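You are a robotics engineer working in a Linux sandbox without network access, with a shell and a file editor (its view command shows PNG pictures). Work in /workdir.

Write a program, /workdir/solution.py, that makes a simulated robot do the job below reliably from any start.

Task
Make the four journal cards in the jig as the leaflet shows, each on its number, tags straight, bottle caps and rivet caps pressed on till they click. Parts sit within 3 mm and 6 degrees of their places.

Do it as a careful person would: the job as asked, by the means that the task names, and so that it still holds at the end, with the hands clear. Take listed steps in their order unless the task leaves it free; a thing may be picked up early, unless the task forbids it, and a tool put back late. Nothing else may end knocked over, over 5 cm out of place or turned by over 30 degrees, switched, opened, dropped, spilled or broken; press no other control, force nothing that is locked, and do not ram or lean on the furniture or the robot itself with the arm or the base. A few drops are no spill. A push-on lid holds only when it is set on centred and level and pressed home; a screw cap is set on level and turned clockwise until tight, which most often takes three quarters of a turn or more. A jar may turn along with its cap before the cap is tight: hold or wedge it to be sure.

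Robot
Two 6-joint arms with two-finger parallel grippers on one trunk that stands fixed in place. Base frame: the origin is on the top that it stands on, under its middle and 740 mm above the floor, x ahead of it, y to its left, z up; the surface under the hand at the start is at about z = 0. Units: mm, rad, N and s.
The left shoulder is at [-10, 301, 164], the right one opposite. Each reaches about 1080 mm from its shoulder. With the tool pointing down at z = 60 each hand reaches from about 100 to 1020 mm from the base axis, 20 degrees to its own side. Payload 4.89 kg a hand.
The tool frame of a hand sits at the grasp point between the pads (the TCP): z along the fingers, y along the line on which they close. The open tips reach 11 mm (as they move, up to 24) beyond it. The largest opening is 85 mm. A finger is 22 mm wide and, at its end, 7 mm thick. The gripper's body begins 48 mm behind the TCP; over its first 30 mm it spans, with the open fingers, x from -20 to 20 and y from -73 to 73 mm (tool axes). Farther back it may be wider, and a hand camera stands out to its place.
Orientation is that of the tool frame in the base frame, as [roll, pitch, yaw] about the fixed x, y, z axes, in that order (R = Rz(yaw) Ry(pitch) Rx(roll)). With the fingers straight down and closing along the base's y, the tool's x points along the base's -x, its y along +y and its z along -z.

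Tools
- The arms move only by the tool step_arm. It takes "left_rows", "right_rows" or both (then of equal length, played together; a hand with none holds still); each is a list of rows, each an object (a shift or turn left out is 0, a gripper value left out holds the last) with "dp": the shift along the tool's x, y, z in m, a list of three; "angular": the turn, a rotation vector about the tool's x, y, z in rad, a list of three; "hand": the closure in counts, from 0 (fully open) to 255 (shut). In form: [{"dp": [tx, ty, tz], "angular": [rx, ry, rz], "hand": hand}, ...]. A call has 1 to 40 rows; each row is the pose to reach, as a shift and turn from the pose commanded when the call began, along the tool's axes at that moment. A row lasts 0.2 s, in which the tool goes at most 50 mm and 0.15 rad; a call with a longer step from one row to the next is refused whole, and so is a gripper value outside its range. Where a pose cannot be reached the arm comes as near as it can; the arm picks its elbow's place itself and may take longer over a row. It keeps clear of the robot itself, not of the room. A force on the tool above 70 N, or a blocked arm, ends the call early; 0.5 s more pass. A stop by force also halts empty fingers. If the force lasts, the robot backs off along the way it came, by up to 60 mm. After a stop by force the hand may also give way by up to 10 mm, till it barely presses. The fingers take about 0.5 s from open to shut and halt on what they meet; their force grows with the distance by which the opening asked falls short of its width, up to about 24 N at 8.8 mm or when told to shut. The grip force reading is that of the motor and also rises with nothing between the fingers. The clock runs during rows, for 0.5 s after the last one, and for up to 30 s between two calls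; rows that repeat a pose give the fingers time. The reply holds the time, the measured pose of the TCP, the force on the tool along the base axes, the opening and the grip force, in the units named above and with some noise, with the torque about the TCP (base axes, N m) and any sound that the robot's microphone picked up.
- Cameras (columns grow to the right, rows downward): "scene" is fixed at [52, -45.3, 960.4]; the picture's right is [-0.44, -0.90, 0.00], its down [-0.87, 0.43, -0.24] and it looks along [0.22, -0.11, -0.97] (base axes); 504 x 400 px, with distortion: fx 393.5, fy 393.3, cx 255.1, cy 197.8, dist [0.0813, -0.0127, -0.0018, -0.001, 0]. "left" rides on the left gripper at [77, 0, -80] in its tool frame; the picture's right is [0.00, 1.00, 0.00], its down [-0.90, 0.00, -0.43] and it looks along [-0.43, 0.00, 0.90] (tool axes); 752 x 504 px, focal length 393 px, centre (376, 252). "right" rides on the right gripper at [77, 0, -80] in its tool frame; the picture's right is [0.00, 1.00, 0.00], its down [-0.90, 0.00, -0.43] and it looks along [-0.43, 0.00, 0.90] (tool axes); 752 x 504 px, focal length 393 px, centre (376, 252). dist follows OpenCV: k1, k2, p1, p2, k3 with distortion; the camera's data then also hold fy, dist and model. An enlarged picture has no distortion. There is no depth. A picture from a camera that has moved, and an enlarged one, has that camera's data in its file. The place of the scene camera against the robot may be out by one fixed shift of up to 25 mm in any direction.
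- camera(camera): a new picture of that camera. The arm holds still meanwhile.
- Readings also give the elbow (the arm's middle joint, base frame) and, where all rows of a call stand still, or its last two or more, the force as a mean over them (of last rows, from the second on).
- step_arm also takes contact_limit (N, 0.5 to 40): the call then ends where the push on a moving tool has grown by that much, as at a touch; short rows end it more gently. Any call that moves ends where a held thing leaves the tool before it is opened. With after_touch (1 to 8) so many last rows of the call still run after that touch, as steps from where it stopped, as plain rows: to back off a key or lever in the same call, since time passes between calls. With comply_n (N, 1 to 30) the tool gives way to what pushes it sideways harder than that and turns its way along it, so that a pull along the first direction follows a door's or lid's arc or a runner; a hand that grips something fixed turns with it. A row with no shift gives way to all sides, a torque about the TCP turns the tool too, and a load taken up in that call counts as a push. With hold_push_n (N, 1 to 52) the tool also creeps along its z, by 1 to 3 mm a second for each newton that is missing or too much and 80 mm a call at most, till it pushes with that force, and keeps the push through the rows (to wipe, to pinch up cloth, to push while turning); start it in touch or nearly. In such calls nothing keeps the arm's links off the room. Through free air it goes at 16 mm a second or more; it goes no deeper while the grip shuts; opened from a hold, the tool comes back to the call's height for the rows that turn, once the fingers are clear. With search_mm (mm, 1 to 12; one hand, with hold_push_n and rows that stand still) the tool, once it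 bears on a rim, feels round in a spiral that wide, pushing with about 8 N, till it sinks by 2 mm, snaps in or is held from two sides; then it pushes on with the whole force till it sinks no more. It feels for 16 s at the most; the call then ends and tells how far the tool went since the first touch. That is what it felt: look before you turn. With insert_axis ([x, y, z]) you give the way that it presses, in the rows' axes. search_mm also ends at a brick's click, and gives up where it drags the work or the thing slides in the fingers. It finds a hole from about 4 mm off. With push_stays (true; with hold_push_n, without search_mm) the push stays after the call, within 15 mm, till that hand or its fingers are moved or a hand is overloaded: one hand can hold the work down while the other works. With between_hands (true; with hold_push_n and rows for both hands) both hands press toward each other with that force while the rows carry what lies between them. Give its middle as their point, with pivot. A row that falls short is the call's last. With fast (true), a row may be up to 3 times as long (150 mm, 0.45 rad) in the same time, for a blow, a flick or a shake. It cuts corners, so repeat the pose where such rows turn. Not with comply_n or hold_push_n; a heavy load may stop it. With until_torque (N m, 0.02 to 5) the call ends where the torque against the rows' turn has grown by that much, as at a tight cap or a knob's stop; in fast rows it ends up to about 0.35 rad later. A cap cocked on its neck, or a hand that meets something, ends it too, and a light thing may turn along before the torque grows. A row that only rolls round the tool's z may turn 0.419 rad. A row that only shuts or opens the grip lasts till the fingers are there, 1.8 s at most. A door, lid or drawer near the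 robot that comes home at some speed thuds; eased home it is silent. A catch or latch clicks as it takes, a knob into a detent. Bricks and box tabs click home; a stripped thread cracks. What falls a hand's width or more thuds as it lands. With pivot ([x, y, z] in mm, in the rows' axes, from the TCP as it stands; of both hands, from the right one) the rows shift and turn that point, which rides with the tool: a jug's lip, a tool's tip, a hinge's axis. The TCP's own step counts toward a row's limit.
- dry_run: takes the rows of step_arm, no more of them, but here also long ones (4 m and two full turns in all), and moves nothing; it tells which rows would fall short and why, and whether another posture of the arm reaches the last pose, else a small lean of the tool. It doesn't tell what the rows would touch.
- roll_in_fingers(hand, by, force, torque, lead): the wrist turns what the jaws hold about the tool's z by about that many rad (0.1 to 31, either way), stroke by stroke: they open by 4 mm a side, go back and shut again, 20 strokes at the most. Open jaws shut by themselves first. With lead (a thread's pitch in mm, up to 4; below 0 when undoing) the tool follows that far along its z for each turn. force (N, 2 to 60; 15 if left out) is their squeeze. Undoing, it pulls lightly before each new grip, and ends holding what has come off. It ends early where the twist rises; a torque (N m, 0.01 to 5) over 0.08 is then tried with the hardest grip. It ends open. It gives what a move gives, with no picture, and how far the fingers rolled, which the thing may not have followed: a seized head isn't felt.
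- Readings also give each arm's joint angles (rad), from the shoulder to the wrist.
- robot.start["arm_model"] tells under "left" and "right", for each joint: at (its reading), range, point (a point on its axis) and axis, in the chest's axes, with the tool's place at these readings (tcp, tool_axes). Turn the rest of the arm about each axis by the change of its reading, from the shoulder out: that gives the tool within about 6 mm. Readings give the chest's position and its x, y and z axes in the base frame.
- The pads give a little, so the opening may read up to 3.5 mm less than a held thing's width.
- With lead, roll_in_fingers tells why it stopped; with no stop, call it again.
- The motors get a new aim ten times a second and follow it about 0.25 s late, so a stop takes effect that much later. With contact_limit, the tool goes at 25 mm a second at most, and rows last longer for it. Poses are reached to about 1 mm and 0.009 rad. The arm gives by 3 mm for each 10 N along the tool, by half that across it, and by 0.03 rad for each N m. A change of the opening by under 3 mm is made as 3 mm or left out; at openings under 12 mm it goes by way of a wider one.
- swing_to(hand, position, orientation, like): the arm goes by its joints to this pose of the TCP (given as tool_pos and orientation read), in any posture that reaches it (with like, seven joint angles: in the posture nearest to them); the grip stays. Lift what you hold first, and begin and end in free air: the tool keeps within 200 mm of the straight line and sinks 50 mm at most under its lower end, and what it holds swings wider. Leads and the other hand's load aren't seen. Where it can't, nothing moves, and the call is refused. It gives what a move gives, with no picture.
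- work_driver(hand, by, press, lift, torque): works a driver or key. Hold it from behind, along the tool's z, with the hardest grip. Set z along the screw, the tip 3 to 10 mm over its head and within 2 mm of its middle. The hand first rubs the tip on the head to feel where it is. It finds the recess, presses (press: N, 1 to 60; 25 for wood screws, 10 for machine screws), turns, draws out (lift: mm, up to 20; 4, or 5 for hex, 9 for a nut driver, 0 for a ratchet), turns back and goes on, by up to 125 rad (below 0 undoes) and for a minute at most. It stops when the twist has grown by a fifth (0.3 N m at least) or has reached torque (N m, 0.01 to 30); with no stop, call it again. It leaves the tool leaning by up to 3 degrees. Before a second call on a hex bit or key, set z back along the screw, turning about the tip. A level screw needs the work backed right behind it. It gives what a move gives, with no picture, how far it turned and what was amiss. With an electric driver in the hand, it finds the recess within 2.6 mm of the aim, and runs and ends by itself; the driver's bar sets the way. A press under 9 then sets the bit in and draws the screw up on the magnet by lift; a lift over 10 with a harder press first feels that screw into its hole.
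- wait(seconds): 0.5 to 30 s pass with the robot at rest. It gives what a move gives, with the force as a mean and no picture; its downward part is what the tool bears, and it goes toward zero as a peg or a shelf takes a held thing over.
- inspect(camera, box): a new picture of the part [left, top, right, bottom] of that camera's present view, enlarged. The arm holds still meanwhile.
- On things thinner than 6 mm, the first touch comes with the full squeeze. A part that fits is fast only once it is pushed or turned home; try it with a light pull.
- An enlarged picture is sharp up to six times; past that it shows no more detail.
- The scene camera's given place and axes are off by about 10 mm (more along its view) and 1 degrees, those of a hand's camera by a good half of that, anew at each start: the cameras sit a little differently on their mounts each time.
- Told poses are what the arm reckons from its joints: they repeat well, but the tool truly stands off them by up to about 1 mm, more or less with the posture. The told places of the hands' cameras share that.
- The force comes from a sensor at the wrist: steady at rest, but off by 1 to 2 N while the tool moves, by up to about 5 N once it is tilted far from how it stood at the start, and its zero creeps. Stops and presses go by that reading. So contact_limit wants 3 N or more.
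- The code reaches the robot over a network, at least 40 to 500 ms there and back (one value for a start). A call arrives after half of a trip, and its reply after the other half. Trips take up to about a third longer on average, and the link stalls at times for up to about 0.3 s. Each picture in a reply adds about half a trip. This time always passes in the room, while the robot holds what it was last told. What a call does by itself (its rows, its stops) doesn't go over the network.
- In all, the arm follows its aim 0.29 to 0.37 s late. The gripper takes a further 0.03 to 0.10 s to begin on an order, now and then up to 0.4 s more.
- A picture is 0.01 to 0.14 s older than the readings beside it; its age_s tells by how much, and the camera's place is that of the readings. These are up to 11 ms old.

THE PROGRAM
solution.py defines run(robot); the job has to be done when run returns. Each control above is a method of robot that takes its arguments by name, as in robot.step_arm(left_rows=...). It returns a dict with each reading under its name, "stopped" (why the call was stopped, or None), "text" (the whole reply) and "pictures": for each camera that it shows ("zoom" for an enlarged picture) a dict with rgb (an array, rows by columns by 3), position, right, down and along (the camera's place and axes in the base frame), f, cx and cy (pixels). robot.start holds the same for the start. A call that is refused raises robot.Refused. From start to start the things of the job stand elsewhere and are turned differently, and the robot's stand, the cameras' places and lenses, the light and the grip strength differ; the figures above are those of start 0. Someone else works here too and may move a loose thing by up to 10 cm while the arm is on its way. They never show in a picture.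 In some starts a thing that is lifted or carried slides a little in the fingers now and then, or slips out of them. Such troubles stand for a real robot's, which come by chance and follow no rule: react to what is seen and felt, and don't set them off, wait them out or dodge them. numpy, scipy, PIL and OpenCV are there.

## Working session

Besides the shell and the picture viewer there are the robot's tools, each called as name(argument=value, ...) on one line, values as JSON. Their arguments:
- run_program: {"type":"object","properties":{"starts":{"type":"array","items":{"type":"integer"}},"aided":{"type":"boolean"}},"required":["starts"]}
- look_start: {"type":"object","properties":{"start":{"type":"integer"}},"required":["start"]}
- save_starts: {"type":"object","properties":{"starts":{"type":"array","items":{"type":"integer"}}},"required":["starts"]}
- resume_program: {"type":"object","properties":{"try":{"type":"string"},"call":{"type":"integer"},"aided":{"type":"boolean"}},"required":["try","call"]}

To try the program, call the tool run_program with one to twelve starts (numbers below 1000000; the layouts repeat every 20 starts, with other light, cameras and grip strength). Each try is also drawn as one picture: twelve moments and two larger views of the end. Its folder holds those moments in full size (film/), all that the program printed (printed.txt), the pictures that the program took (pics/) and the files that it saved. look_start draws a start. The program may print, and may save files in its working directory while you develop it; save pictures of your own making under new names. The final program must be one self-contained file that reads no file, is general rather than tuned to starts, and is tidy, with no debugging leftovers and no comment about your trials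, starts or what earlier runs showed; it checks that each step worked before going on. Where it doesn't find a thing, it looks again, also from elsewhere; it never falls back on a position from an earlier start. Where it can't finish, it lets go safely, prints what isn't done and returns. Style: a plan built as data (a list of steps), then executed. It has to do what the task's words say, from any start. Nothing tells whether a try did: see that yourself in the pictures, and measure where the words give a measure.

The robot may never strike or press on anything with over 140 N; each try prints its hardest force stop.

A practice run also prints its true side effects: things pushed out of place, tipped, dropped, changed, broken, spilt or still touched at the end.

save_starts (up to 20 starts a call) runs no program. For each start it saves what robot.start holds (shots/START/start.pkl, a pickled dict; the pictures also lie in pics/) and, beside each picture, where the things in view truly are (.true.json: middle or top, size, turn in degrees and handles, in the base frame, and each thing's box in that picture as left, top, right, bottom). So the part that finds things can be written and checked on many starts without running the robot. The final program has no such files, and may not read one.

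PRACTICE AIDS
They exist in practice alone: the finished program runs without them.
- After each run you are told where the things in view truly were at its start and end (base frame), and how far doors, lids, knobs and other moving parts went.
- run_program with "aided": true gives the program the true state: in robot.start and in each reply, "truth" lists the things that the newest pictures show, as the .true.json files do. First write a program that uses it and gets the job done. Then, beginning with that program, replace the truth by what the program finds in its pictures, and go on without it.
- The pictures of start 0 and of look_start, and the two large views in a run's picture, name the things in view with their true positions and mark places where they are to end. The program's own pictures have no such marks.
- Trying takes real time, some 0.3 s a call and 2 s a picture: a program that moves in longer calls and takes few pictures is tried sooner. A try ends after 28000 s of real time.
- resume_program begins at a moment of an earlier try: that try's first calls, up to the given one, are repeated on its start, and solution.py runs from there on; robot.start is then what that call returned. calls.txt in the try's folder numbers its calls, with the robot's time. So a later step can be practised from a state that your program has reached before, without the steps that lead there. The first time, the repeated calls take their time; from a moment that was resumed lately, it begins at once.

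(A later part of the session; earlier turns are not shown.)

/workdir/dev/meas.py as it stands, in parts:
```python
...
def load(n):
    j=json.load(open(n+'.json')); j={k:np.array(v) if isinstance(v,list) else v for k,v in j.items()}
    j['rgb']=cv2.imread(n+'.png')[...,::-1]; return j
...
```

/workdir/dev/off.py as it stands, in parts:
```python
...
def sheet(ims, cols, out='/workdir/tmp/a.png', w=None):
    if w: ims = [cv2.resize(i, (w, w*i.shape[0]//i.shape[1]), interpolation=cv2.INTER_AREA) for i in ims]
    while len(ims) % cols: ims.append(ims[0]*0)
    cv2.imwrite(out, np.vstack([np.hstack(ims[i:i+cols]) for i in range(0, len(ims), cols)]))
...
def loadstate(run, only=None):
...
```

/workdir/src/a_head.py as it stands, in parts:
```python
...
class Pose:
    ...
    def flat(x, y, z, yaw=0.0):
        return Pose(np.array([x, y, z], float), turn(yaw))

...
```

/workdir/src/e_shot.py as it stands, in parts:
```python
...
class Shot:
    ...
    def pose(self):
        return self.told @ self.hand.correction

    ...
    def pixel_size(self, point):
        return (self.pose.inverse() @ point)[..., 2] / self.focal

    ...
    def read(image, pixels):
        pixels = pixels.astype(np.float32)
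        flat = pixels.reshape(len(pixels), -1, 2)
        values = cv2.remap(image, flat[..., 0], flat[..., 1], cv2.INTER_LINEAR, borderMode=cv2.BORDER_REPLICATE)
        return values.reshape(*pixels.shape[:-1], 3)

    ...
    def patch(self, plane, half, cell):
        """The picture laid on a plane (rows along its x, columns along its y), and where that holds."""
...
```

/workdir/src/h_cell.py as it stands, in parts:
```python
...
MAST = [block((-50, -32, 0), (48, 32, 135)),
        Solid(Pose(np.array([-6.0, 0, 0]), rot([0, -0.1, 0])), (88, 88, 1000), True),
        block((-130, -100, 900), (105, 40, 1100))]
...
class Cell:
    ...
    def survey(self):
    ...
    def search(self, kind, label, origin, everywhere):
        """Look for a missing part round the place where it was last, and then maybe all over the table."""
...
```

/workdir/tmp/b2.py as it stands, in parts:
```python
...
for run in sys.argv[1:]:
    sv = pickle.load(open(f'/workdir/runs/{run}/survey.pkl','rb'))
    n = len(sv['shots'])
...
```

run_program(starts=[102,103,104,107,112,113,114,115,116,119,105,117], aided=true)

```text
start 102: the program ran to its end; ended at 1607 s after 701 calls; force stops 0; side effects: none; picture: runs/036_start102/film.png
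truly, at the start (base frame, mm): number eight card middle [356.0, 151.0, 23.0], turned -91.0 degrees; yellow daisy middle [316.0, -337.0, 19.0], turned -90.0 degrees; wish tag middle [424.0, 139.0, 19.0], turned -91.0 degrees; number five card middle [270.0, 152.0, 23.0], turned -91.0 degrees; white daisy middle [452.0, -337.0, 19.0], turned -90.0 degrees; wish tag middle [423.0, 49.0, 19.0], turned -91.0 degrees; number three card middle [355.0, 39.0, 23.0], turned -91.0 degrees; orange daisy middle [248.0, -337.0, 19.0], turned -90.0 degrees; wish tag middle [474.0, 139.0, 19.0], turned -91.0 degrees; number nine card middle [269.0, 40.0, 23.0], turned -91.0 degrees; pink daisy middle [384.0, -337.0, 19.0], turned -90.0 degrees; wish tag middle [473.0, 49.0, 19.0], turned -91.0 degrees; navy bottle cap middle [248.0, -403.0, 19.0], turned -90.0 degrees; navy bottle cap middle [316.0, -403.0, 19.0], turned -90.0 degrees; brass rivet cap middle [472.0, -248.0, 5.0], turned 79.0 degrees; navy bottle cap middle [384.0, -403.0, 19.0], turned -90.0 degrees
truly, at the end (base frame, mm): number eight card middle [381.0, -104.0, 26.0], turned -90.0 degrees; yellow daisy middle [381.0, -84.0, 25.0], turned -90.0 degrees; wish tag middle [275.0, -127.0, 25.0], turned -90.0 degrees; number five card middle [382.0, -214.0, 26.0], turned -90.0 degrees; white daisy middle [382.0, -194.0, 25.0], turned -90.0 degrees; wish tag middle [366.0, -127.0, 25.0], turned -90.0 degrees; number three card middle [289.0, -104.0, 26.0], turned -90.0 degrees; orange daisy middle [289.0, -84.0, 25.0], turned -90.0 degrees; wish tag middle [275.0, -237.0, 25.0], turned -90.0 degrees; number nine card middle [290.0, -214.0, 26.0], turned -90.0 degrees; pink daisy middle [289.0, -193.0, 25.0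], turned -90.0 degrees; wish tag middle [367.0, -238.0, 25.0], turned -90.0 degrees; navy bottle cap middle [289.0, -84.0, 30.0], turned -91.0 degrees; brass rivet cap middle [367.0, -225.0, 31.0], turned -127.0 degrees; navy bottle cap middle [382.0, -194.0, 30.0], turned -88.0 degrees; brass rivet cap middle [366.0, -115.0, 31.0], turned -22.0 degrees
All four cards are made.
troubles 2 real 1285

start 103: the program ran to its end; ended at 1052 s after 582 calls; force stops 0; side effects: none; picture: runs/036_start103/film.png
truly, at the start (base frame, mm): number eight card middle [279.0, 137.0, 23.0], turned -87.0 degrees; yellow daisy middle [316.0, -337.0, 19.0], turned -90.0 degrees; wish tag middle [347.0, 129.0, 19.0], turned -87.0 degrees; number five card middle [193.0, 133.0, 23.0], turned -87.0 degrees; white daisy middle [452.0, -337.0, 19.0], turned -90.0 degrees; wish tag middle [351.0, 39.0, 19.0], turned -87.0 degrees; number three card middle [284.0, 25.0, 23.0], turned -87.0 degrees; orange daisy middle [248.0, -337.0, 19.0], turned -90.0 degrees; wish tag middle [397.0, 131.0, 19.0], turned -87.0 degrees; number nine card middle [198.0, 21.0, 23.0], turned -87.0 degrees; pink daisy middle [384.0, -337.0, 19.0], turned -90.0 degrees; wish tag middle [401.0, 41.0, 19.0], turned -87.0 degrees; navy bottle cap middle [248.0, -403.0, 19.0], turned -90.0 degrees; brass rivet cap middle [493.0, -183.0, 5.0], turned 70.0 degrees; navy bottle cap middle [316.0, -403.0, 19.0], turned -90.0 degrees; brass rivet cap middle [490.0, -282.0, 5.0], turned -145.0 degrees
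truly, at the end (base frame, mm): number eight card middle [381.0, -104.0, 26.0], turned -90.0 degrees; yellow daisy middle [381.0, -84.0, 25.0], turned -90.0 degrees; wish tag middle [274.0, -128.0, 25.0], turned -91.0 degrees; number five card middle [381.0, -214.0, 26.0], turned -90.0 degrees; white daisy middle [382.0, -194.0, 25.0], turned -91.0 degrees; wish tag middle [366.0, -127.0, 25.0], turned -90.0 degrees; number three card middle [289.0, -105.0, 26.0], turned -90.0 degrees; orange daisy middle [289.0, -85.0, 25.0], turned -90.0 degrees; wish tag middle [275.0, -238.0, 25.0], turned -90.0 degrees; number nine card middle [290.0, -215.0, 26.0], turned -90.0 degrees; pink daisy middle [289.0, -194.0, 25.0], turned -90.0 degrees; wish tag middle [367.0, -237.0, 25.0], turned -88.0 degrees; navy bottle cap middle [289.0, -85.0, 30.0], turned -90.0 degrees; brass rivet cap middle [366.0, -115.0, 31.0], turned -22.0 degrees; navy bottle cap middle [381.0, -194.0, 30.0], turned -91.0 degrees; brass rivet cap middle [366.0, -225.0, 31.0], turned 121.0 degrees
All four cards are made.
troubles 0 real 975

start 104: the program ran to its end; ended at 1399 s after 719 calls; force stops 0; side effects: none; picture: runs/036_start104/film.png
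truly, at the start (base frame, mm): number eight card middle [289.0, 141.0, 23.0], turned -85.0 degrees; yellow daisy middle [281.0, -353.0, 19.0], turned -94.0 degrees; wish tag middle [358.0, 136.0, 19.0], turned -85.0 degrees; number five card middle [204.0, 134.0, 23.0], turned -85.0 degrees; white daisy middle [416.0, -362.0, 19.0], turned -94.0 degrees; wish tag middle [366.0, 46.0, 19.0], turned -85.0 degrees; number three card middle [299.0, 30.0, 23.0], turned -85.0 degrees; orange daisy middle [213.0, -348.0, 19.0], turned -94.0 degrees; wish tag middle [408.0, 140.0, 19.0], turned -85.0 degrees; number nine card middle [214.0, 22.0, 23.0], turned -85.0 degrees; pink daisy middle [348.0, -357.0, 19.0], turned -94.0 degrees; wish tag middle [416.0, 51.0, 19.0], turned -85.0 degrees; navy bottle cap middle [208.0, -414.0, 19.0], turned -94.0 degrees; brass rivet cap middle [528.0, -446.0, 5.0], turned 47.0 degrees; navy bottle cap middle [276.0, -419.0, 19.0], turned -94.0 degrees; brass rivet cap middle [457.0, -121.0, 5.0], turned -88.0 degrees
truly, at the end (base frame, mm): number eight card middle [382.0, -104.0, 26.0], turned -90.0 degrees; yellow daisy middle [381.0, -84.0, 25.0], turned -90.0 degrees; wish tag middle [274.0, -128.0, 25.0], turned -90.0 degrees; number five card middle [381.0, -214.0, 26.0], turned -90.0 degrees; white daisy middle [381.0, -194.0, 25.0], turned -90.0 degrees; wish tag middle [367.0, -126.0, 25.0], turned -90.0 degrees; number three card middle [290.0, -105.0, 26.0], turned -90.0 degrees; orange daisy middle [290.0, -85.0, 25.0], turned -61.0 degrees; wish tag middle [274.0, -238.0, 25.0], turned -90.0 degrees; number nine card middle [290.0, -215.0, 26.0], turned -90.0 degrees; pink daisy middle [290.0, -195.0, 25.0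], turned -90.0 degrees; wish tag middle [366.0, -237.0, 25.0], turned -90.0 degrees; navy bottle cap middle [290.0, -195.0, 30.0], turned -90.0 degrees; brass rivet cap middle [275.0, -226.0, 31.0], turned 165.0 degrees; navy bottle cap middle [290.0, -85.0, 30.0], turned -90.0 degrees; brass rivet cap middle [367.0, -115.0, 31.0], turned -150.0 degrees
All four cards are made.
troubles 7 real 1310

start 107: the program ran to its end; ended at 1242 s after 684 calls; force stops 0; side effects: none; picture: runs/036_start107/film.png
truly, at the start (base frame, mm): number eight card middle [347.0, 150.0, 23.0], turned -94.0 degrees; yellow daisy middle [325.0, -324.0, 19.0], turned -92.0 degrees; wish tag middle [415.0, 135.0, 19.0], turned -94.0 degrees; number five card middle [262.0, 156.0, 23.0], turned -94.0 degrees; white daisy middle [461.0, -329.0, 19.0], turned -92.0 degrees; wish tag middle [409.0, 45.0, 19.0], turned -94.0 degrees; number three card middle [340.0, 38.0, 23.0], turned -94.0 degrees; orange daisy middle [257.0, -322.0, 19.0], turned -92.0 degrees; wish tag middle [464.0, 131.0, 19.0], turned -94.0 degrees; number nine card middle [254.0, 44.0, 23.0], turned -94.0 degrees; pink daisy middle [393.0, -327.0, 19.0], turned -92.0 degrees; wish tag middle [458.0, 41.0, 19.0], turned -94.0 degrees; navy bottle cap middle [255.0, -388.0, 19.0], turned -92.0 degrees; brass rivet cap middle [163.0, -195.0, 5.0], turned -20.0 degrees; navy bottle cap middle [323.0, -390.0, 19.0], turned -92.0 degrees; brass rivet cap middle [445.0, -525.0, 5.0], turned 75.0 degrees
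truly, at the end (base frame, mm): number eight card middle [381.0, -104.0, 26.0], turned -90.0 degrees; yellow daisy middle [381.0, -84.0, 25.0], turned -90.0 degrees; wish tag middle [273.0, -126.0, 25.0], turned -90.0 degrees; number five card middle [381.0, -214.0, 26.0], turned -90.0 degrees; white daisy middle [382.0, -194.0, 25.0], turned -90.0 degrees; wish tag middle [367.0, -127.0, 25.0], turned -90.0 degrees; number three card middle [289.0, -104.0, 26.0], turned -90.0 degrees; orange daisy middle [289.0, -84.0, 25.0], turned -89.0 degrees; wish tag middle [275.0, -238.0, 25.0], turned -90.0 degrees; number nine card middle [290.0, -215.0, 26.0], turned -90.0 degrees; pink daisy middle [289.0, -194.0, 25.0], turned -90.0 degrees; wish tag middle [366.0, -237.0, 25.0], turned -90.0 degrees; navy bottle cap middle [289.0, -84.0, 30.0], turned -89.0 degrees; brass rivet cap middle [275.0, -226.0, 31.0], turned -117.0 degrees; navy bottle cap middle [381.0, -194.0, 30.0], turned -90.0 degrees; brass rivet cap middle [274.0, -115.0, 31.0], turned 150.0 degrees
All four cards are made.
troubles 6 real 1099

start 112: the program ran to its end; ended at 1211 s after 587 calls; force stops 0; side effects: none; picture: runs/036_start112/film.png
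truly, at the start (base frame, mm): number eight card middle [371.0, 137.0, 23.0], turned -90.0 degrees; yellow daisy middle [296.0, -358.0, 19.0], turned -87.0 degrees; wish tag middle [439.0, 126.0, 19.0], turned -90.0 degrees; number five card middle [285.0, 137.0, 23.0], turned -90.0 degrees; white daisy middle [432.0, -351.0, 19.0], turned -87.0 degrees; wish tag middle [439.0, 36.0, 19.0], turned -90.0 degrees; number three card middle [371.0, 25.0, 23.0], turned -90.0 degrees; orange daisy middle [228.0, -361.0, 19.0], turned -87.0 degrees; wish tag middle [489.0, 126.0, 19.0], turned -90.0 degrees; number nine card middle [285.0, 25.0, 23.0], turned -90.0 degrees; pink daisy middle [364.0, -354.0, 19.0], turned -87.0 degrees; wish tag middle [489.0, 36.0, 19.0], turned -90.0 degrees; navy bottle cap middle [231.0, -427.0, 19.0], turned -87.0 degrees; navy bottle cap middle [299.0, -424.0, 19.0], turned -87.0 degrees; brass rivet cap middle [593.0, -434.0, 5.0], turned 72.0 degrees; navy bottle cap middle [367.0, -420.0, 19.0], turned -87.0 degrees
truly, at the end (base frame, mm): number eight card middle [381.0, -104.0, 26.0], turned -90.0 degrees; yellow daisy middle [381.0, -84.0, 25.0], turned -90.0 degrees; wish tag middle [275.0, -128.0, 25.0], turned -90.0 degrees; number five card middle [381.0, -215.0, 26.0], turned -90.0 degrees; white daisy middle [381.0, -195.0, 25.0], turned -90.0 degrees; wish tag middle [366.0, -127.0, 25.0], turned -90.0 degrees; number three card middle [290.0, -105.0, 26.0], turned -90.0 degrees; orange daisy middle [289.0, -84.0, 25.0], turned -91.0 degrees; wish tag middle [274.0, -238.0, 25.0], turned -90.0 degrees; number nine card middle [290.0, -215.0, 26.0], turned -90.0 degrees; pink daisy middle [290.0, -194.0, 25.0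], turned -90.0 degrees; wish tag middle [367.0, -238.0, 25.0], turned -89.0 degrees; navy bottle cap middle [290.0, -195.0, 30.0], turned -90.0 degrees; brass rivet cap middle [366.0, -226.0, 31.0], turned -97.0 degrees; navy bottle cap middle [290.0, -85.0, 30.0], turned -89.0 degrees; brass rivet cap middle [275.0, -226.0, 31.0], turned -177.0 degrees
All four cards are made.
troubles 1 real 1017

start 113: the program ran to its end; ended at 1046 s after 567 calls; force stops 0; side effects: none; picture: runs/036_start113/film.png
truly, at the start (base frame, mm): number eight card middle [343.0, -154.0, 23.0], turned -96.0 degrees; yellow daisy middle [276.0, -631.0, 19.0], turned -89.0 degrees; wish tag middle [410.0, -172.0, 19.0], turned -96.0 degrees; white daisy middle [412.0, -627.0, 19.0], turned -89.0 degrees; wish tag middle [400.0, -261.0, 19.0], turned -96.0 degrees; number three card middle [332.0, -265.0, 23.0], turned -96.0 degrees; orange daisy middle [209.0, -632.0, 19.0], turned -89.0 degrees; wish tag middle [459.0, -177.0, 19.0], turned -96.0 degrees; pink daisy middle [344.0, -629.0, 19.0], turned -89.0 degrees; wish tag middle [450.0, -266.0, 19.0], turned -96.0 degrees; navy bottle cap middle [210.0, -698.0, 19.0], turned -89.0 degrees; brass rivet cap middle [411.0, -801.0, 5.0], turned -41.0 degrees; navy bottle cap middle [278.0, -697.0, 19.0], turned -89.0 degrees; brass rivet cap middle [318.0, -747.0, 14.0], turned 31.0 degrees; navy bottle cap middle [346.0, -695.0, 19.0], turned -89.0 degrees; brass rivet cap middle [137.0, -723.0, 5.0], turned 133.0 degrees
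truly, at the end (base frame, mm): number eight card middle [382.0, -405.0, 26.0], turned -90.0 degrees; yellow daisy middle [382.0, -384.0, 25.0], turned -90.0 degrees; wish tag middle [274.0, -428.0, 25.0], turned -91.0 degrees; number five card middle [382.0, -515.0, 26.0], turned -90.0 degrees; white daisy middle [381.0, -494.0, 25.0], turned -90.0 degrees; wish tag middle [366.0, -428.0, 25.0], turned -90.0 degrees; number three card middle [290.0, -405.0, 26.0], turned -90.0 degrees; orange daisy middle [290.0, -384.0, 25.0], turned -30.0 degrees; wish tag middle [274.0, -538.0, 25.0], turned -90.0 degrees; number nine card middle [289.0, -515.0, 26.0], turned -90.0 degrees; pink daisy middle [289.0, -494.0, 25.0], turned -90.0 degrees; wish tag middle [367.0, -538.0, 25.0], turned -90.0 degrees; navy bottle cap middle [289.0, -495.0, 30.0], turned -91.0 degrees; brass rivet cap middle [367.0, -526.0, 31.0], turned -128.0 degrees; navy bottle cap middle [290.0, -385.0, 30.0], turned -90.0 degrees; brass rivet cap middle [367.0, -416.0, 31.0], turned -59.0 degrees
All four cards are made.
troubles 0 real 949

start 114: the program ran to its end; ended at 1366 s after 633 calls; force stops 0; side effects: none; picture: runs/036_start114/film.png
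truly, at the start (base frame, mm): number eight card middle [322.0, -150.0, 23.0], turned -92.0 degrees; yellow daisy middle [316.0, -637.0, 19.0], turned -90.0 degrees; wish tag middle [389.0, -163.0, 19.0], turned -92.0 degrees; number five card middle [236.0, -148.0, 23.0], turned -92.0 degrees; white daisy middle [452.0, -637.0, 19.0], turned -90.0 degrees; wish tag middle [387.0, -253.0, 19.0], turned -92.0 degrees; number three card middle [318.0, -262.0, 23.0], turned -92.0 degrees; orange daisy middle [248.0, -637.0, 19.0], turned -90.0 degrees; wish tag middle [439.0, -165.0, 19.0], turned -92.0 degrees; number nine card middle [232.0, -260.0, 23.0], turned -92.0 degrees; pink daisy middle [384.0, -637.0, 19.0], turned -90.0 degrees; wish tag middle [437.0, -255.0, 19.0], turned -92.0 degrees; navy bottle cap middle [248.0, -703.0, 19.0], turned -90.0 degrees; brass rivet cap middle [631.0, -759.0, 5.0], turned -12.0 degrees; navy bottle cap middle [316.0, -703.0, 19.0], turned -90.0 degrees; navy bottle cap middle [384.0, -703.0, 19.0], turned -90.0 degrees
truly, at the end (base frame, mm): number eight card middle [382.0, -404.0, 26.0], turned -90.0 degrees; yellow daisy middle [382.0, -384.0, 25.0], turned -90.0 degrees; wish tag middle [274.0, -428.0, 25.0], turned -90.0 degrees; number five card middle [382.0, -515.0, 26.0], turned -90.0 degrees; white daisy middle [381.0, -495.0, 25.0], turned -90.0 degrees; wish tag middle [366.0, -427.0, 25.0], turned -91.0 degrees; number three card middle [290.0, -405.0, 26.0], turned -90.0 degrees; orange daisy middle [290.0, -385.0, 25.0], turned -90.0 degrees; wish tag middle [275.0, -537.0, 25.0], turned -89.0 degrees; number nine card middle [289.0, -514.0, 26.0], turned -90.0 degrees; pink daisy middle [290.0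, -494.0, 25.0], turned -90.0 degrees; wish tag middle [366.0, -538.0, 25.0], turned -91.0 degrees; navy bottle cap middle [290.0, -385.0, 30.0], turned -90.0 degrees; brass rivet cap middle [274.0, -525.0, 31.0], turned -169.0 degrees; navy bottle cap middle [382.0, -495.0, 30.0], turned -92.0 degrees; brass rivet cap middle [367.0, -415.0, 31.0], turned 141.0 degrees
All four cards are made.
troubles 1 real 1150

start 115: the program ran to its end; ended at 1228 s after 614 calls; force stops 0; side effects: none; picture: runs/036_start115/film.png
truly, at the start (base frame, mm): number eight card middle [350.0, 156.0, 23.0], turned -91.0 degrees; yellow daisy middle [301.0, -323.0, 19.0], turned -92.0 degrees; wish tag middle [418.0, 144.0, 19.0], turned -91.0 degrees; number five card middle [264.0, 157.0, 23.0], turned -91.0 degrees; white daisy middle [437.0, -329.0, 19.0], turned -92.0 degrees; wish tag middle [416.0, 54.0, 19.0], turned -91.0 degrees; number three card middle [348.0, 44.0, 23.0], turned -91.0 degrees; orange daisy middle [233.0, -321.0, 19.0], turned -92.0 degrees; wish tag middle [468.0, 143.0, 19.0], turned -91.0 degrees; number nine card middle [262.0, 45.0, 23.0], turned -91.0 degrees; pink daisy middle [369.0, -326.0, 19.0], turned -92.0 degrees; wish tag middle [466.0, 53.0, 19.0], turned -91.0 degrees; navy bottle cap middle [231.0, -387.0, 19.0], turned -92.0 degrees; brass rivet cap middle [612.0, -435.0, 5.0], turned 159.0 degrees; navy bottle cap middle [299.0, -389.0, 19.0], turned -92.0 degrees; brass rivet cap middle [226.0, -210.0, 5.0], turned 42.0 degrees
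truly, at the end (base frame, mm): number eight card middle [382.0, -105.0, 26.0], turned -90.0 degrees; yellow daisy middle [381.0, -85.0, 25.0], turned -89.0 degrees; wish tag middle [273.0, -127.0, 25.0], turned -93.0 degrees; number five card middle [382.0, -215.0, 26.0], turned -90.0 degrees; white daisy middle [382.0, -195.0, 25.0], turned -90.0 degrees; wish tag middle [367.0, -127.0, 25.0], turned -89.0 degrees; number three card middle [289.0, -105.0, 26.0], turned -90.0 degrees; orange daisy middle [288.0, -85.0, 25.0], turned -60.0 degrees; wish tag middle [274.0, -238.0, 25.0], turned -90.0 degrees; number nine card middle [289.0, -215.0, 26.0], turned -90.0 degrees; pink daisy middle [289.0, -194.0, 25.0], turned -90.0 degrees; wish tag middle [366.0, -238.0, 25.0], turned -91.0 degrees; navy bottle cap middle [289.0, -195.0, 30.0], turned -87.0 degrees; brass rivet cap middle [274.0, -226.0, 31.0], turned -89.0 degrees; navy bottle cap middle [289.0, -85.0, 30.0], turned -90.0 degrees; brass rivet cap middle [367.0, -116.0, 31.0], turned 78.0 degrees
All four cards are made.
troubles 0 real 1079

start 116: the program ran to its end; ended at 923 s after 571 calls; force stops 0; side effects: none; picture: runs/036_start116/film.png
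truly, at the start (base frame, mm): number eight card middle [355.0, 161.0, 23.0], turned -93.0 degrees; yellow daisy middle [280.0, -354.0, 19.0], turned -81.0 degrees; wish tag middle [422.0, 146.0, 19.0], turned -93.0 degrees; number five card middle [269.0, 165.0, 23.0], turned -93.0 degrees; white daisy middle [415.0, -333.0, 19.0], turned -81.0 degrees; wish tag middle [417.0, 56.0, 19.0], turned -93.0 degrees; number three card middle [349.0, 49.0, 23.0], turned -93.0 degrees; orange daisy middle [213.0, -364.0, 19.0], turned -81.0 degrees; wish tag middle [472.0, 144.0, 19.0], turned -93.0 degrees; number nine card middle [263.0, 54.0, 23.0], turned -93.0 degrees; pink daisy middle [347.0, -343.0, 19.0], turned -81.0 degrees; wish tag middle [467.0, 54.0, 19.0], turned -93.0 degrees; navy bottle cap middle [223.0, -429.0, 19.0], turned -81.0 degrees; brass rivet cap middle [169.0, -149.0, 5.0], turned -61.0 degrees; navy bottle cap middle [290.0, -419.0, 19.0], turned -81.0 degrees; brass rivet cap middle [492.0, -325.0, 5.0], turned 111.0 degrees
truly, at the end (base frame, mm): number eight card middle [382.0, -104.0, 26.0], turned -90.0 degrees; yellow daisy middle [382.0, -84.0, 25.0], turned -89.0 degrees; wish tag middle [275.0, -128.0, 25.0], turned -90.0 degrees; number five card middle [381.0, -214.0, 26.0], turned -90.0 degrees; white daisy middle [382.0, -194.0, 25.0], turned -91.0 degrees; wish tag middle [367.0, -126.0, 25.0], turned -89.0 degrees; number three card middle [289.0, -105.0, 26.0], turned -90.0 degrees; orange daisy middle [289.0, -85.0, 25.0], turned -60.0 degrees; wish tag middle [274.0, -237.0, 25.0], turned -91.0 degrees; number nine card middle [290.0, -215.0, 26.0], turned -90.0 degrees; pink daisy middle [290.0, -194.0, 25.0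], turned -91.0 degrees; wish tag middle [367.0, -237.0, 25.0], turned -90.0 degrees; navy bottle cap middle [290.0, -195.0, 30.0], turned -89.0 degrees; brass rivet cap middle [274.0, -116.0, 31.0], turned -147.0 degrees; navy bottle cap middle [289.0, -85.0, 30.0], turned -89.0 degrees; brass rivet cap middle [275.0, -226.0, 31.0], turned 19.0 degrees
All four cards are made.
troubles 0 real 800

start 119: the program ran to its end; ended at 1393 s after 664 calls; force stops 0; side effects: none; picture: runs/036_start119/film.png
truly, at the start (base frame, mm): number eight card middle [338.0, 146.0, 23.0], turned -93.0 degrees; yellow daisy middle [322.0, -346.0, 19.0], turned -91.0 degrees; wish tag middle [406.0, 132.0, 19.0], turned -93.0 degrees; number five card middle [252.0, 150.0, 23.0], turned -93.0 degrees; white daisy middle [458.0, -348.0, 19.0], turned -91.0 degrees; wish tag middle [402.0, 42.0, 19.0], turned -93.0 degrees; number three card middle [333.0, 35.0, 23.0], turned -93.0 degrees; orange daisy middle [254.0, -345.0, 19.0], turned -91.0 degrees; wish tag middle [456.0, 130.0, 19.0], turned -93.0 degrees; number nine card middle [247.0, 38.0, 23.0], turned -93.0 degrees; pink daisy middle [390.0, -347.0, 19.0], turned -91.0 degrees; wish tag middle [452.0, 40.0, 19.0], turned -93.0 degrees; navy bottle cap middle [253.0, -411.0, 19.0], turned -91.0 degrees; brass rivet cap middle [147.0, -124.0, 5.0], turned -132.0 degrees; navy bottle cap middle [321.0, -412.0, 19.0], turned -91.0 degrees; brass rivet cap middle [478.0, -476.0, 14.0], turned -137.0 degrees
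truly, at the end (base frame, mm): number eight card middle [382.0, -105.0, 26.0], turned -90.0 degrees; yellow daisy middle [382.0, -85.0, 25.0], turned -90.0 degrees; wish tag middle [274.0, -128.0, 25.0], turned -91.0 degrees; number five card middle [382.0, -215.0, 26.0], turned -90.0 degrees; white daisy middle [381.0, -195.0, 25.0], turned -90.0 degrees; wish tag middle [367.0, -128.0, 25.0], turned -90.0 degrees; number three card middle [289.0, -105.0, 26.0], turned -90.0 degrees; orange daisy middle [290.0, -84.0, 25.0], turned -91.0 degrees; wish tag middle [274.0, -238.0, 25.0], turned -92.0 degrees; number nine card middle [289.0, -215.0, 26.0], turned -90.0 degrees; pink daisy middle [289.0, -195.0, 25.0], turned -91.0 degrees; wish tag middle [367.0, -237.0, 25.0], turned -90.0 degrees; navy bottle cap middle [289.0, -85.0, 30.0], turned -91.0 degrees; brass rivet cap middle [367.0, -116.0, 31.0], turned 139.0 degrees; navy bottle cap middle [382.0, -195.0, 30.0], turned -91.0 degrees; brass rivet cap middle [274.0, -116.0, 31.0], turned -71.0 degrees
All four cards are made.
troubles 9 real 1215

start 105: the program ran to its end; ended at 1205 s after 625 calls; force stops 0; side effects: none; picture: runs/036_start105/film.png
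truly, at the start (base frame, mm): number eight card middle [312.0, -45.0, 23.0], turned -96.0 degrees; yellow daisy middle [325.0, -563.0, 19.0], turned -85.0 degrees; wish tag middle [378.0, -63.0, 19.0], turned -96.0 degrees; number five card middle [226.0, -37.0, 23.0], turned -96.0 degrees; white daisy middle [460.0, -551.0, 19.0], turned -85.0 degrees; wish tag middle [369.0, -153.0, 19.0], turned -96.0 degrees; number three card middle [301.0, -157.0, 23.0], turned -96.0 degrees; orange daisy middle [257.0, -569.0, 19.0], turned -85.0 degrees; wish tag middle [428.0, -68.0, 19.0], turned -96.0 degrees; number nine card middle [215.0, -148.0, 23.0], turned -96.0 degrees; pink daisy middle [392.0, -557.0, 19.0], turned -85.0 degrees; wish tag middle [419.0, -158.0, 19.0], turned -96.0 degrees; navy bottle cap middle [263.0, -635.0, 19.0], turned -85.0 degrees; brass rivet cap middle [420.0, -671.0, 14.0], turned -95.0 degrees; navy bottle cap middle [330.0, -629.0, 19.0], turned -85.0 degrees; brass rivet cap middle [147.0, -638.0, 5.0], turned -38.0 degrees
truly, at the end (base frame, mm): number eight card middle [381.0, -304.0, 26.0], turned -90.0 degrees; yellow daisy middle [381.0, -284.0, 25.0], turned -90.0 degrees; wish tag middle [274.0, -328.0, 25.0], turned -91.0 degrees; number five card middle [381.0, -414.0, 26.0], turned -90.0 degrees; white daisy middle [381.0, -394.0, 25.0], turned -90.0 degrees; wish tag middle [367.0, -327.0, 25.0], turned -90.0 degrees; number three card middle [290.0, -305.0, 26.0], turned -90.0 degrees; orange daisy middle [289.0, -285.0, 25.0], turned -30.0 degrees; wish tag middle [274.0, -437.0, 25.0], turned -90.0 degrees; number nine card middle [290.0, -415.0, 26.0], turned -90.0 degrees; pink daisy middle [289.0, -395.0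, 25.0], turned -91.0 degrees; wish tag middle [367.0, -437.0, 25.0], turned -90.0 degrees; navy bottle cap middle [290.0, -395.0, 30.0], turned -90.0 degrees; brass rivet cap middle [366.0, -425.0, 31.0], turned 176.0 degrees; navy bottle cap middle [290.0, -285.0, 30.0], turned -90.0 degrees; brass rivet cap middle [275.0, -316.0, 31.0], turned 75.0 degrees
All four cards are made.
troubles 2 real 1085

start 117: the program ran to its end; ended at 1072 s after 576 calls; force stops 0; side effects: none; picture: runs/036_start117/film.png
truly, at the start (base frame, mm): number eight card middle [342.0, 156.0, 23.0], turned -91.0 degrees; yellow daisy middle [316.0, -337.0, 19.0], turned -90.0 degrees; wish tag middle [409.0, 144.0, 19.0], turned -91.0 degrees; number five card middle [256.0, 157.0, 23.0], turned -91.0 degrees; white daisy middle [452.0, -337.0, 19.0], turned -90.0 degrees; wish tag middle [408.0, 54.0, 19.0], turned -91.0 degrees; number three card middle [340.0, 44.0, 23.0], turned -91.0 degrees; orange daisy middle [248.0, -337.0, 19.0], turned -90.0 degrees; wish tag middle [459.0, 143.0, 19.0], turned -91.0 degrees; number nine card middle [254.0, 45.0, 23.0], turned -91.0 degrees; pink daisy middle [384.0, -337.0, 19.0], turned -90.0 degrees; wish tag middle [458.0, 53.0, 19.0], turned -91.0 degrees; navy bottle cap middle [248.0, -403.0, 19.0], turned -90.0 degrees; brass rivet cap middle [463.0, -218.0, 5.0], turned 99.0 degrees; navy bottle cap middle [316.0, -403.0, 19.0], turned -90.0 degrees; navy bottle cap middle [384.0, -403.0, 19.0], turned -90.0 degrees
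truly, at the end (base frame, mm): number eight card middle [382.0, -104.0, 26.0], turned -90.0 degrees; yellow daisy middle [381.0, -83.0, 25.0], turned -90.0 degrees; wish tag middle [274.0, -128.0, 25.0], turned -90.0 degrees; number five card middle [382.0, -214.0, 26.0], turned -90.0 degrees; white daisy middle [381.0, -194.0, 25.0], turned -90.0 degrees; wish tag middle [366.0, -127.0, 25.0], turned -89.0 degrees; number three card middle [289.0, -105.0, 26.0], turned -90.0 degrees; orange daisy middle [290.0, -84.0, 25.0], turned -89.0 degrees; wish tag middle [275.0, -237.0, 25.0], turned -89.0 degrees; number nine card middle [289.0, -214.0, 26.0], turned -90.0 degrees; pink daisy middle [289.0, -194.0, 25.0], turned -91.0 degrees; wish tag middle [367.0, -237.0, 25.0], turned -90.0 degrees; navy bottle cap middle [289.0, -85.0, 30.0], turned -88.0 degrees; brass rivet cap middle [367.0, -115.0, 31.0], turned 3.0 degrees; navy bottle cap middle [382.0, -194.0, 30.0], turned -90.0 degrees; brass rivet cap middle [367.0, -225.0, 31.0], turned -102.0 degrees
All four cards are made.
troubles 0 real 952
```

```bash
cd /workdir && cat > dev/endck.py <<'E'
import sys,glob,re,numpy as np
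for r in sorted(glob.glob(f'/workdir/runs/{sys.argv[1]}_*')):
    T=[]
    for l in open(r+'/log.txt'):
        m=re.search(r'END (.*?) \[(.*?)\] yaw (\S+) tilt (\S+)',l)
        if m: T.append((m[1],np.array(eval(m[2])),float(m[3]),m[4]))
    jy=np.round((np.mean([p[1] for n,p,*_ in T if 'card' in n and 'number' in n])+60)/100)*100-60
    worst=0; wy=0; bad=[]
    for num,col,x,y in (('eight','yellow',381.5,55.3),('five','white',381.5,-54.7),('three','orange',289.5,55.3),('nine','pink',289.5,-54.7)):
        for name,dx,dy,z,per in ((f'number {num}',0,0,26,360),(f'{col} daisy',0,20,25,30),('bottle cap',0,20,30,0),('tag',-15,-23,25,360),('rivet',-15,-11,31,0)):
            g=np.array([x+dx,jy+y+dy,z]); c=[t for t in T if name in t[0]]
            if not c: bad.append((num,name,'none')); continue
            t=min(c,key=lambda t:np.linalg.norm(t[1]-g)); d=np.linalg.norm((t[1]-g)[:2]); a=abs((t[2]+90+per/2)%per-per/2) if per else 0
            worst=max(worst,d); wy=max(wy,a)
            if d>2.2 or a>4 or abs(t[1][2]-z)>0.5: bad.append((num,name,t[1],t[2]))
    print(r.split('/')[-1],len(T),f'worst {worst:.1f} mm {wy:.0f} deg',bad)
E
python dev/endck.py 036; python dev/sum.py 036
```

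```text
036_start102 16 worst 92.5 mm 0 deg [('eight', 'bottle cap', array([289., -84.,  30.]), -91.0), ('three', 'rivet', array([ 366., -115.,   31.]), -22.0), ('nine', 'bottle cap', array([ 382., -194.,   30.]), -88.0), ('nine', 'rivet', array([ 367., -225.,   31.]), -127.0)]
036_start103 16 worst 92.5 mm 2 deg [('eight', 'bottle cap', array([289., -85.,  30.]), -90.0), ('three', 'rivet', array([ 366., -115.,   31.]), -22.0), ('nine', 'bottle cap', array([ 381., -194.,   30.]), -91.0), ('nine', 'rivet', array([ 366., -225.,   31.]), 121.0)]
036_start104 16 worst 92.5 mm 1 deg [('eight', 'bottle cap', array([290., -85.,  30.]), -90.0), ('five', 'bottle cap', array([ 290., -195.,   30.]), -90.0), ('five', 'rivet', array([ 275., -226.,   31.]), 165.0), ('three', 'rivet', array([ 367., -115.,   31.]), -150.0)]
036_start105 16 worst 91.5 mm 1 deg [('eight', 'bottle cap', array([ 290., -285.,   30.]), -90.0), ('eight', 'rivet', array([ 275., -316.,   31.]), 75.0), ('five', 'bottle cap', array([ 290., -395.,   30.]), -90.0), ('nine', 'rivet', array([ 366., -425.,   31.]), 176.0)]
036_start107 16 worst 92.5 mm 1 deg [('eight', 'bottle cap', array([289., -84.,  30.]), -89.0), ('eight', 'rivet', array([ 274., -115.,   31.]), 150.0), ('five', 'rivet', array([ 275., -226.,   31.]), -117.0), ('three', 'tag', array([ 273., -126.,   25.]), -90.0), ('nine', 'bottle cap', array([ 381., -194.,   30.]), -90.0)]
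036_start112 16 worst 110.3 mm 1 deg [('eight', 'bottle cap', array([290., -85.,  30.]), -89.0), ('eight', 'rivet', array([ 366., -226.,   31.]), -97.0), ('five', 'bottle cap', array([ 290., -195.,   30.]), -90.0), ('three', 'rivet', array([ 275., -226.,   31.]), -177.0)]
036_start113 16 worst 92.5 mm 1 deg [('eight', 'bottle cap', array([ 290., -385.,   30.]), -90.0), ('five', 'bottle cap', array([ 289., -495.,   30.]), -91.0), ('three', 'rivet', array([ 367., -416.,   31.]), -59.0), ('nine', 'rivet', array([ 367., -526.,   31.]), -128.0)]
036_start114 16 worst 92.5 mm 1 deg [('eight', 'bottle cap', array([ 290., -385.,   30.]), -90.0), ('five', 'rivet', array([ 274., -525.,   31.]), -169.0), ('three', 'rivet', array([ 367., -415.,   31.]), 141.0), ('nine', 'bottle cap', array([ 382., -495.,   30.]), -92.0)]
036_start115 16 worst 92.5 mm 3 deg [('eight', 'bottle cap', array([289., -85.,  30.]), -90.0), ('five', 'bottle cap', array([ 289., -195.,   30.]), -87.0), ('five', 'rivet', array([ 274., -226.,   31.]), -89.0), ('three', 'rivet', array([ 367., -116.,   31.]), 78.0)]
036_start116 16 worst 92.5 mm 1 deg [('eight', 'bottle cap', array([289., -85.,  30.]), -89.0), ('eight', 'rivet', array([ 274., -116.,   31.]), -147.0), ('five', 'bottle cap', array([ 290., -195.,   30.]), -89.0), ('five', 'rivet', array([ 275., -226.,   31.]), 19.0)]
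036_start117 16 worst 92.5 mm 1 deg [('eight', 'bottle cap', array([289., -85.,  30.]), -88.0), ('three', 'rivet', array([ 367., -115.,   31.]), 3.0), ('nine', 'bottle cap', array([ 382., -194.,   30.]), -90.0), ('nine', 'rivet', array([ 367., -225.,   31.]), -102.0)]
036_start119 16 worst 109.7 mm 2 deg [('eight', 'bottle cap', array([289., -85.,  30.]), -91.0), ('five', 'rivet', array([ 367., -116.,   31.]), 139.0), ('nine', 'bottle cap', array([ 382., -195.,   30.]), -91.0), ('nine', 'rivet', array([ 274., -116.,   31.]), -71.0)]
036_start102
  416-477 rivet cap on card 8: fingers did not close ; is not where it was
  478-525 rivet cap on card 5: relay
  526-604 rivet cap on card 3: relay
  605-663 rivet cap on card 9: drag
036_start103
  451-511 rivet cap on card 3: relay
036_start104
  473-536 rivet cap on card 3: is not where it was; relay
  537-679 rivet cap on card 9: relay; drop; fingers did not close ; is not where it was; relay
036_start105
  471-511 rivet cap on card 5: is not where it was
  594-604 card 3 review: did not settle in its 
036_start107
  76-159 card 5: does not go down into ; relay
  522-614 rivet cap on card 3: drag; is not where it was; relay; drop
036_start112
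  292-345 bottle cap on card 9: did not settle in its 
036_start113
036_start114
  469-509 rivet cap on card 8: is not where it was; nosearch
036_start115
  459-512 rivet cap on card 3: drag
  513-576 rivet cap on card 9: drag
036_start116
036_start117
036_start119
  342-411 tag on card 3: does not go down into ; relay
  465-528 rivet cap on card 5: relay; drop; drag
  557-594 rivet cap on card 9: relay; drop
```

```bash
cd /workdir && sed -i 's/            worst=max(worst,d)/            if d>20 and name in ("bottle cap","rivet"): continue\n            worst=max(worst,d)/' dev/endck.py && python dev/endck.py 036 && python - <<'E'
exec(open('/workdir/dev/off.py').read())
ims=[]
for r in sorted(glob.glob('/workdir/runs/036_*')):
    f=sorted(glob.glob(r+'/pics/*_zoom.png'), key=lambda f:int(f.split('/')[-1].split('_')[0]))[-1]
    ims.append(cv2.imread(f))
sheet(ims,3,w=500)
E
ls runs/036_start102 runs/036_start102/film | head -40
```

```text
036_start102 16 worst 1.8 mm 0 deg []
036_start103 16 worst 0.9 mm 2 deg []
036_start104 16 worst 1.8 mm 1 deg []
036_start105 16 worst 0.9 mm 1 deg []
036_start107 16 worst 2.3 mm 1 deg [('three', 'tag', array([ 273., -126.,   25.]), -90.0)]
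036_start112 16 worst 0.9 mm 1 deg []
036_start113 16 worst 0.9 mm 1 deg []
036_start114 16 worst 0.9 mm 1 deg []
036_start115 16 worst 1.7 mm 3 deg []
036_start116 16 worst 1.8 mm 1 deg []
036_start117 16 worst 1.8 mm 1 deg []
036_start119 16 worst 0.9 mm 2 deg []
runs/036_start102:
calls.txt
film
film.png
log.txt
pics
printed.txt
solution.py
state.pkl
survey.pkl

runs/036_start102/film:
00_0s.png
01_48s.png
02_109s.png
03_176s.png
04_248s.png
05_386s.png
06_531s.png
07_811s.png
08_951s.png
09_1115s.png
10_1386s.png
11_1607s.png
```

View /workdir/tmp/a.png

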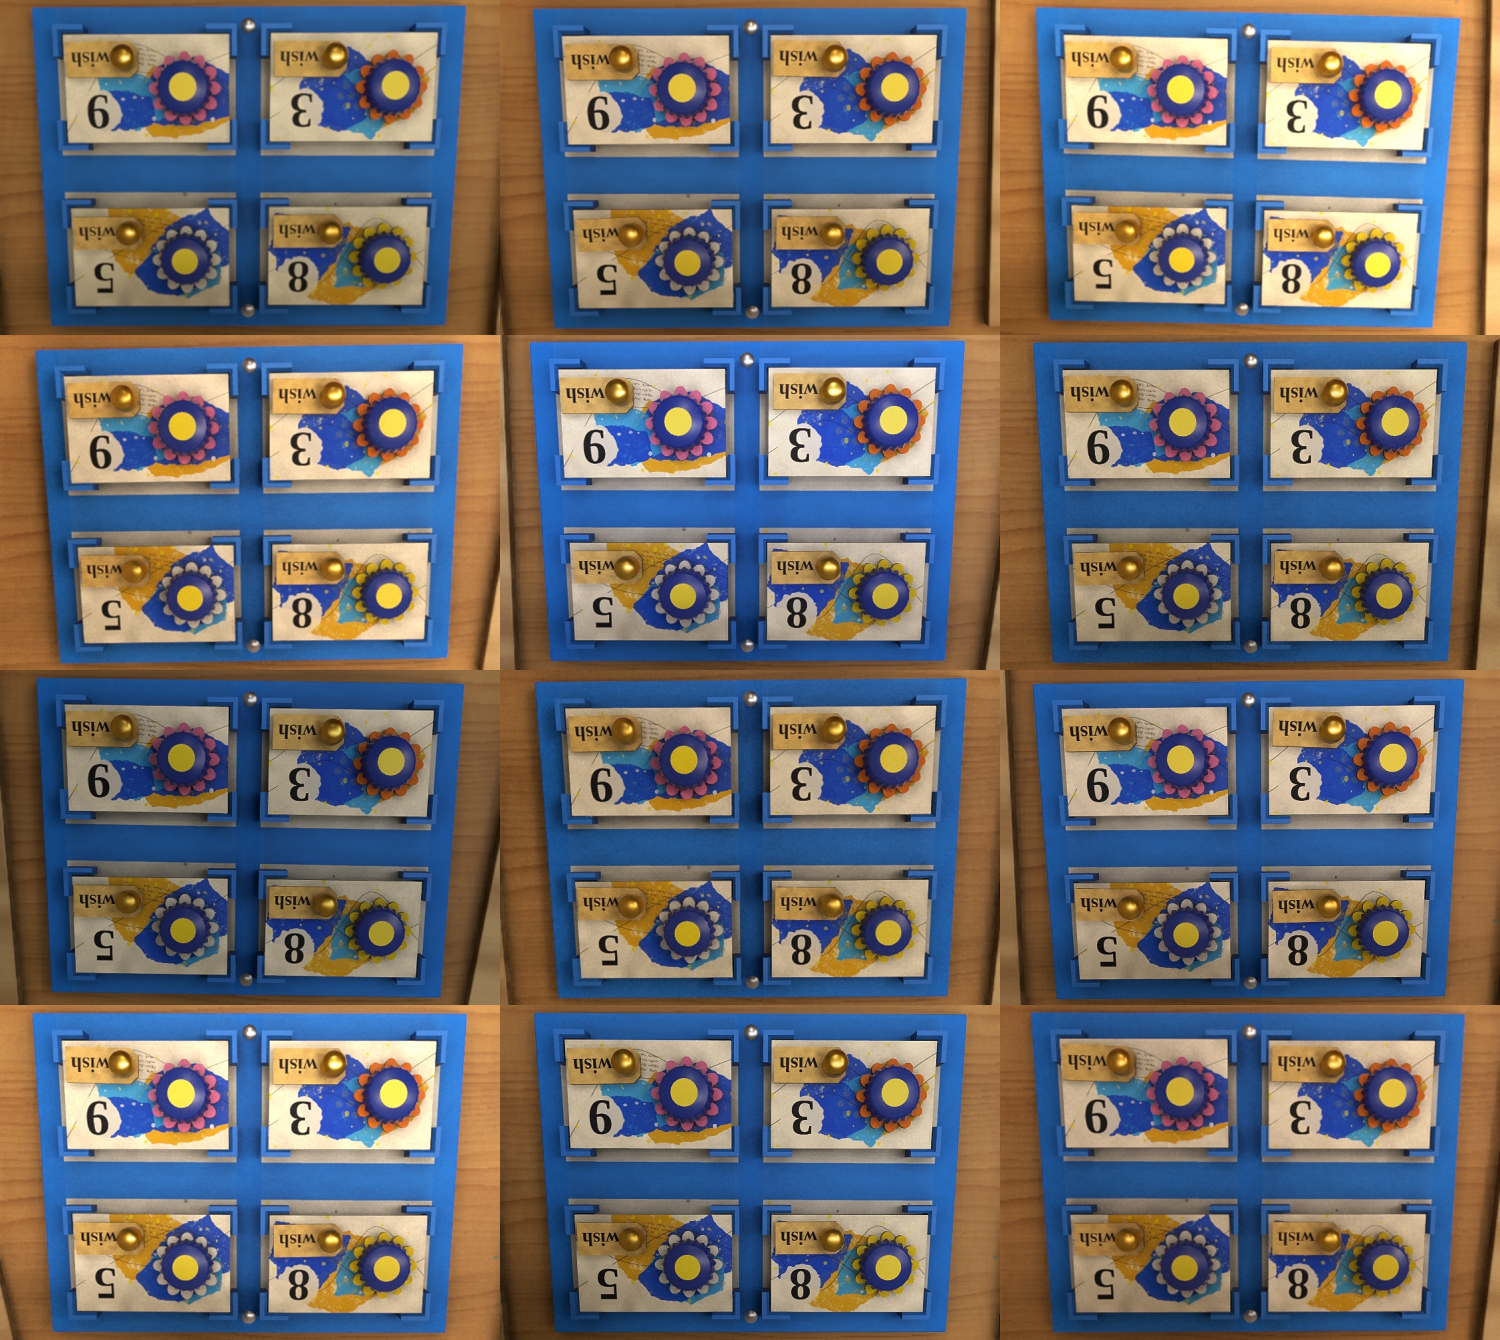

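```bash
cd /workdir && python - <<'E'
exec(open('/workdir/dev/off.py').read())
ims=[]
runs={}
for r in sorted(glob.glob('/workdir/runs/03[56]_*')): runs[int(r.split('start')[1])%20]=r.split('/')[-1]
print(sorted(runs))
for k in sorted(runs):
    run=runs[k]; sv=pickle.load(open(f'/workdir/runs/{run}/survey.pkl','rb')); n=len(sv['shots'])
    st,hands,shots=loadstate(run,set(range(n)))
    p,R,size,_=sv['solids'][len(MAST)+1]
    P=Pose(p,R)@Pose.flat(-88,-105,10,np.pi)
    s=max(shots[:n],key=lambda s:s.patch(P,(58,105),4)[1].mean()-0.2*s.pixel_size(P.p)-0.5*abs(np.cross((s.pose.p-P.p)/np.linalg.norm(s.pose.p-P.p),P.R[:,2])).sum())
    im,_=s.patch(P,(58,105),0.55); im=im[...,::-1].astype(np.uint8).copy(); cv2.putText(im,str(k),(3,16),0,.6,(0,0,255),2); ims.append(im)
sheet(ims,4)
E
```

```text
[0, 1, 2, 3, 4, 5, 6, 7, 8, 9, 10, 11, 12, 13, 14, 15, 16, 17, 18, 19]
```

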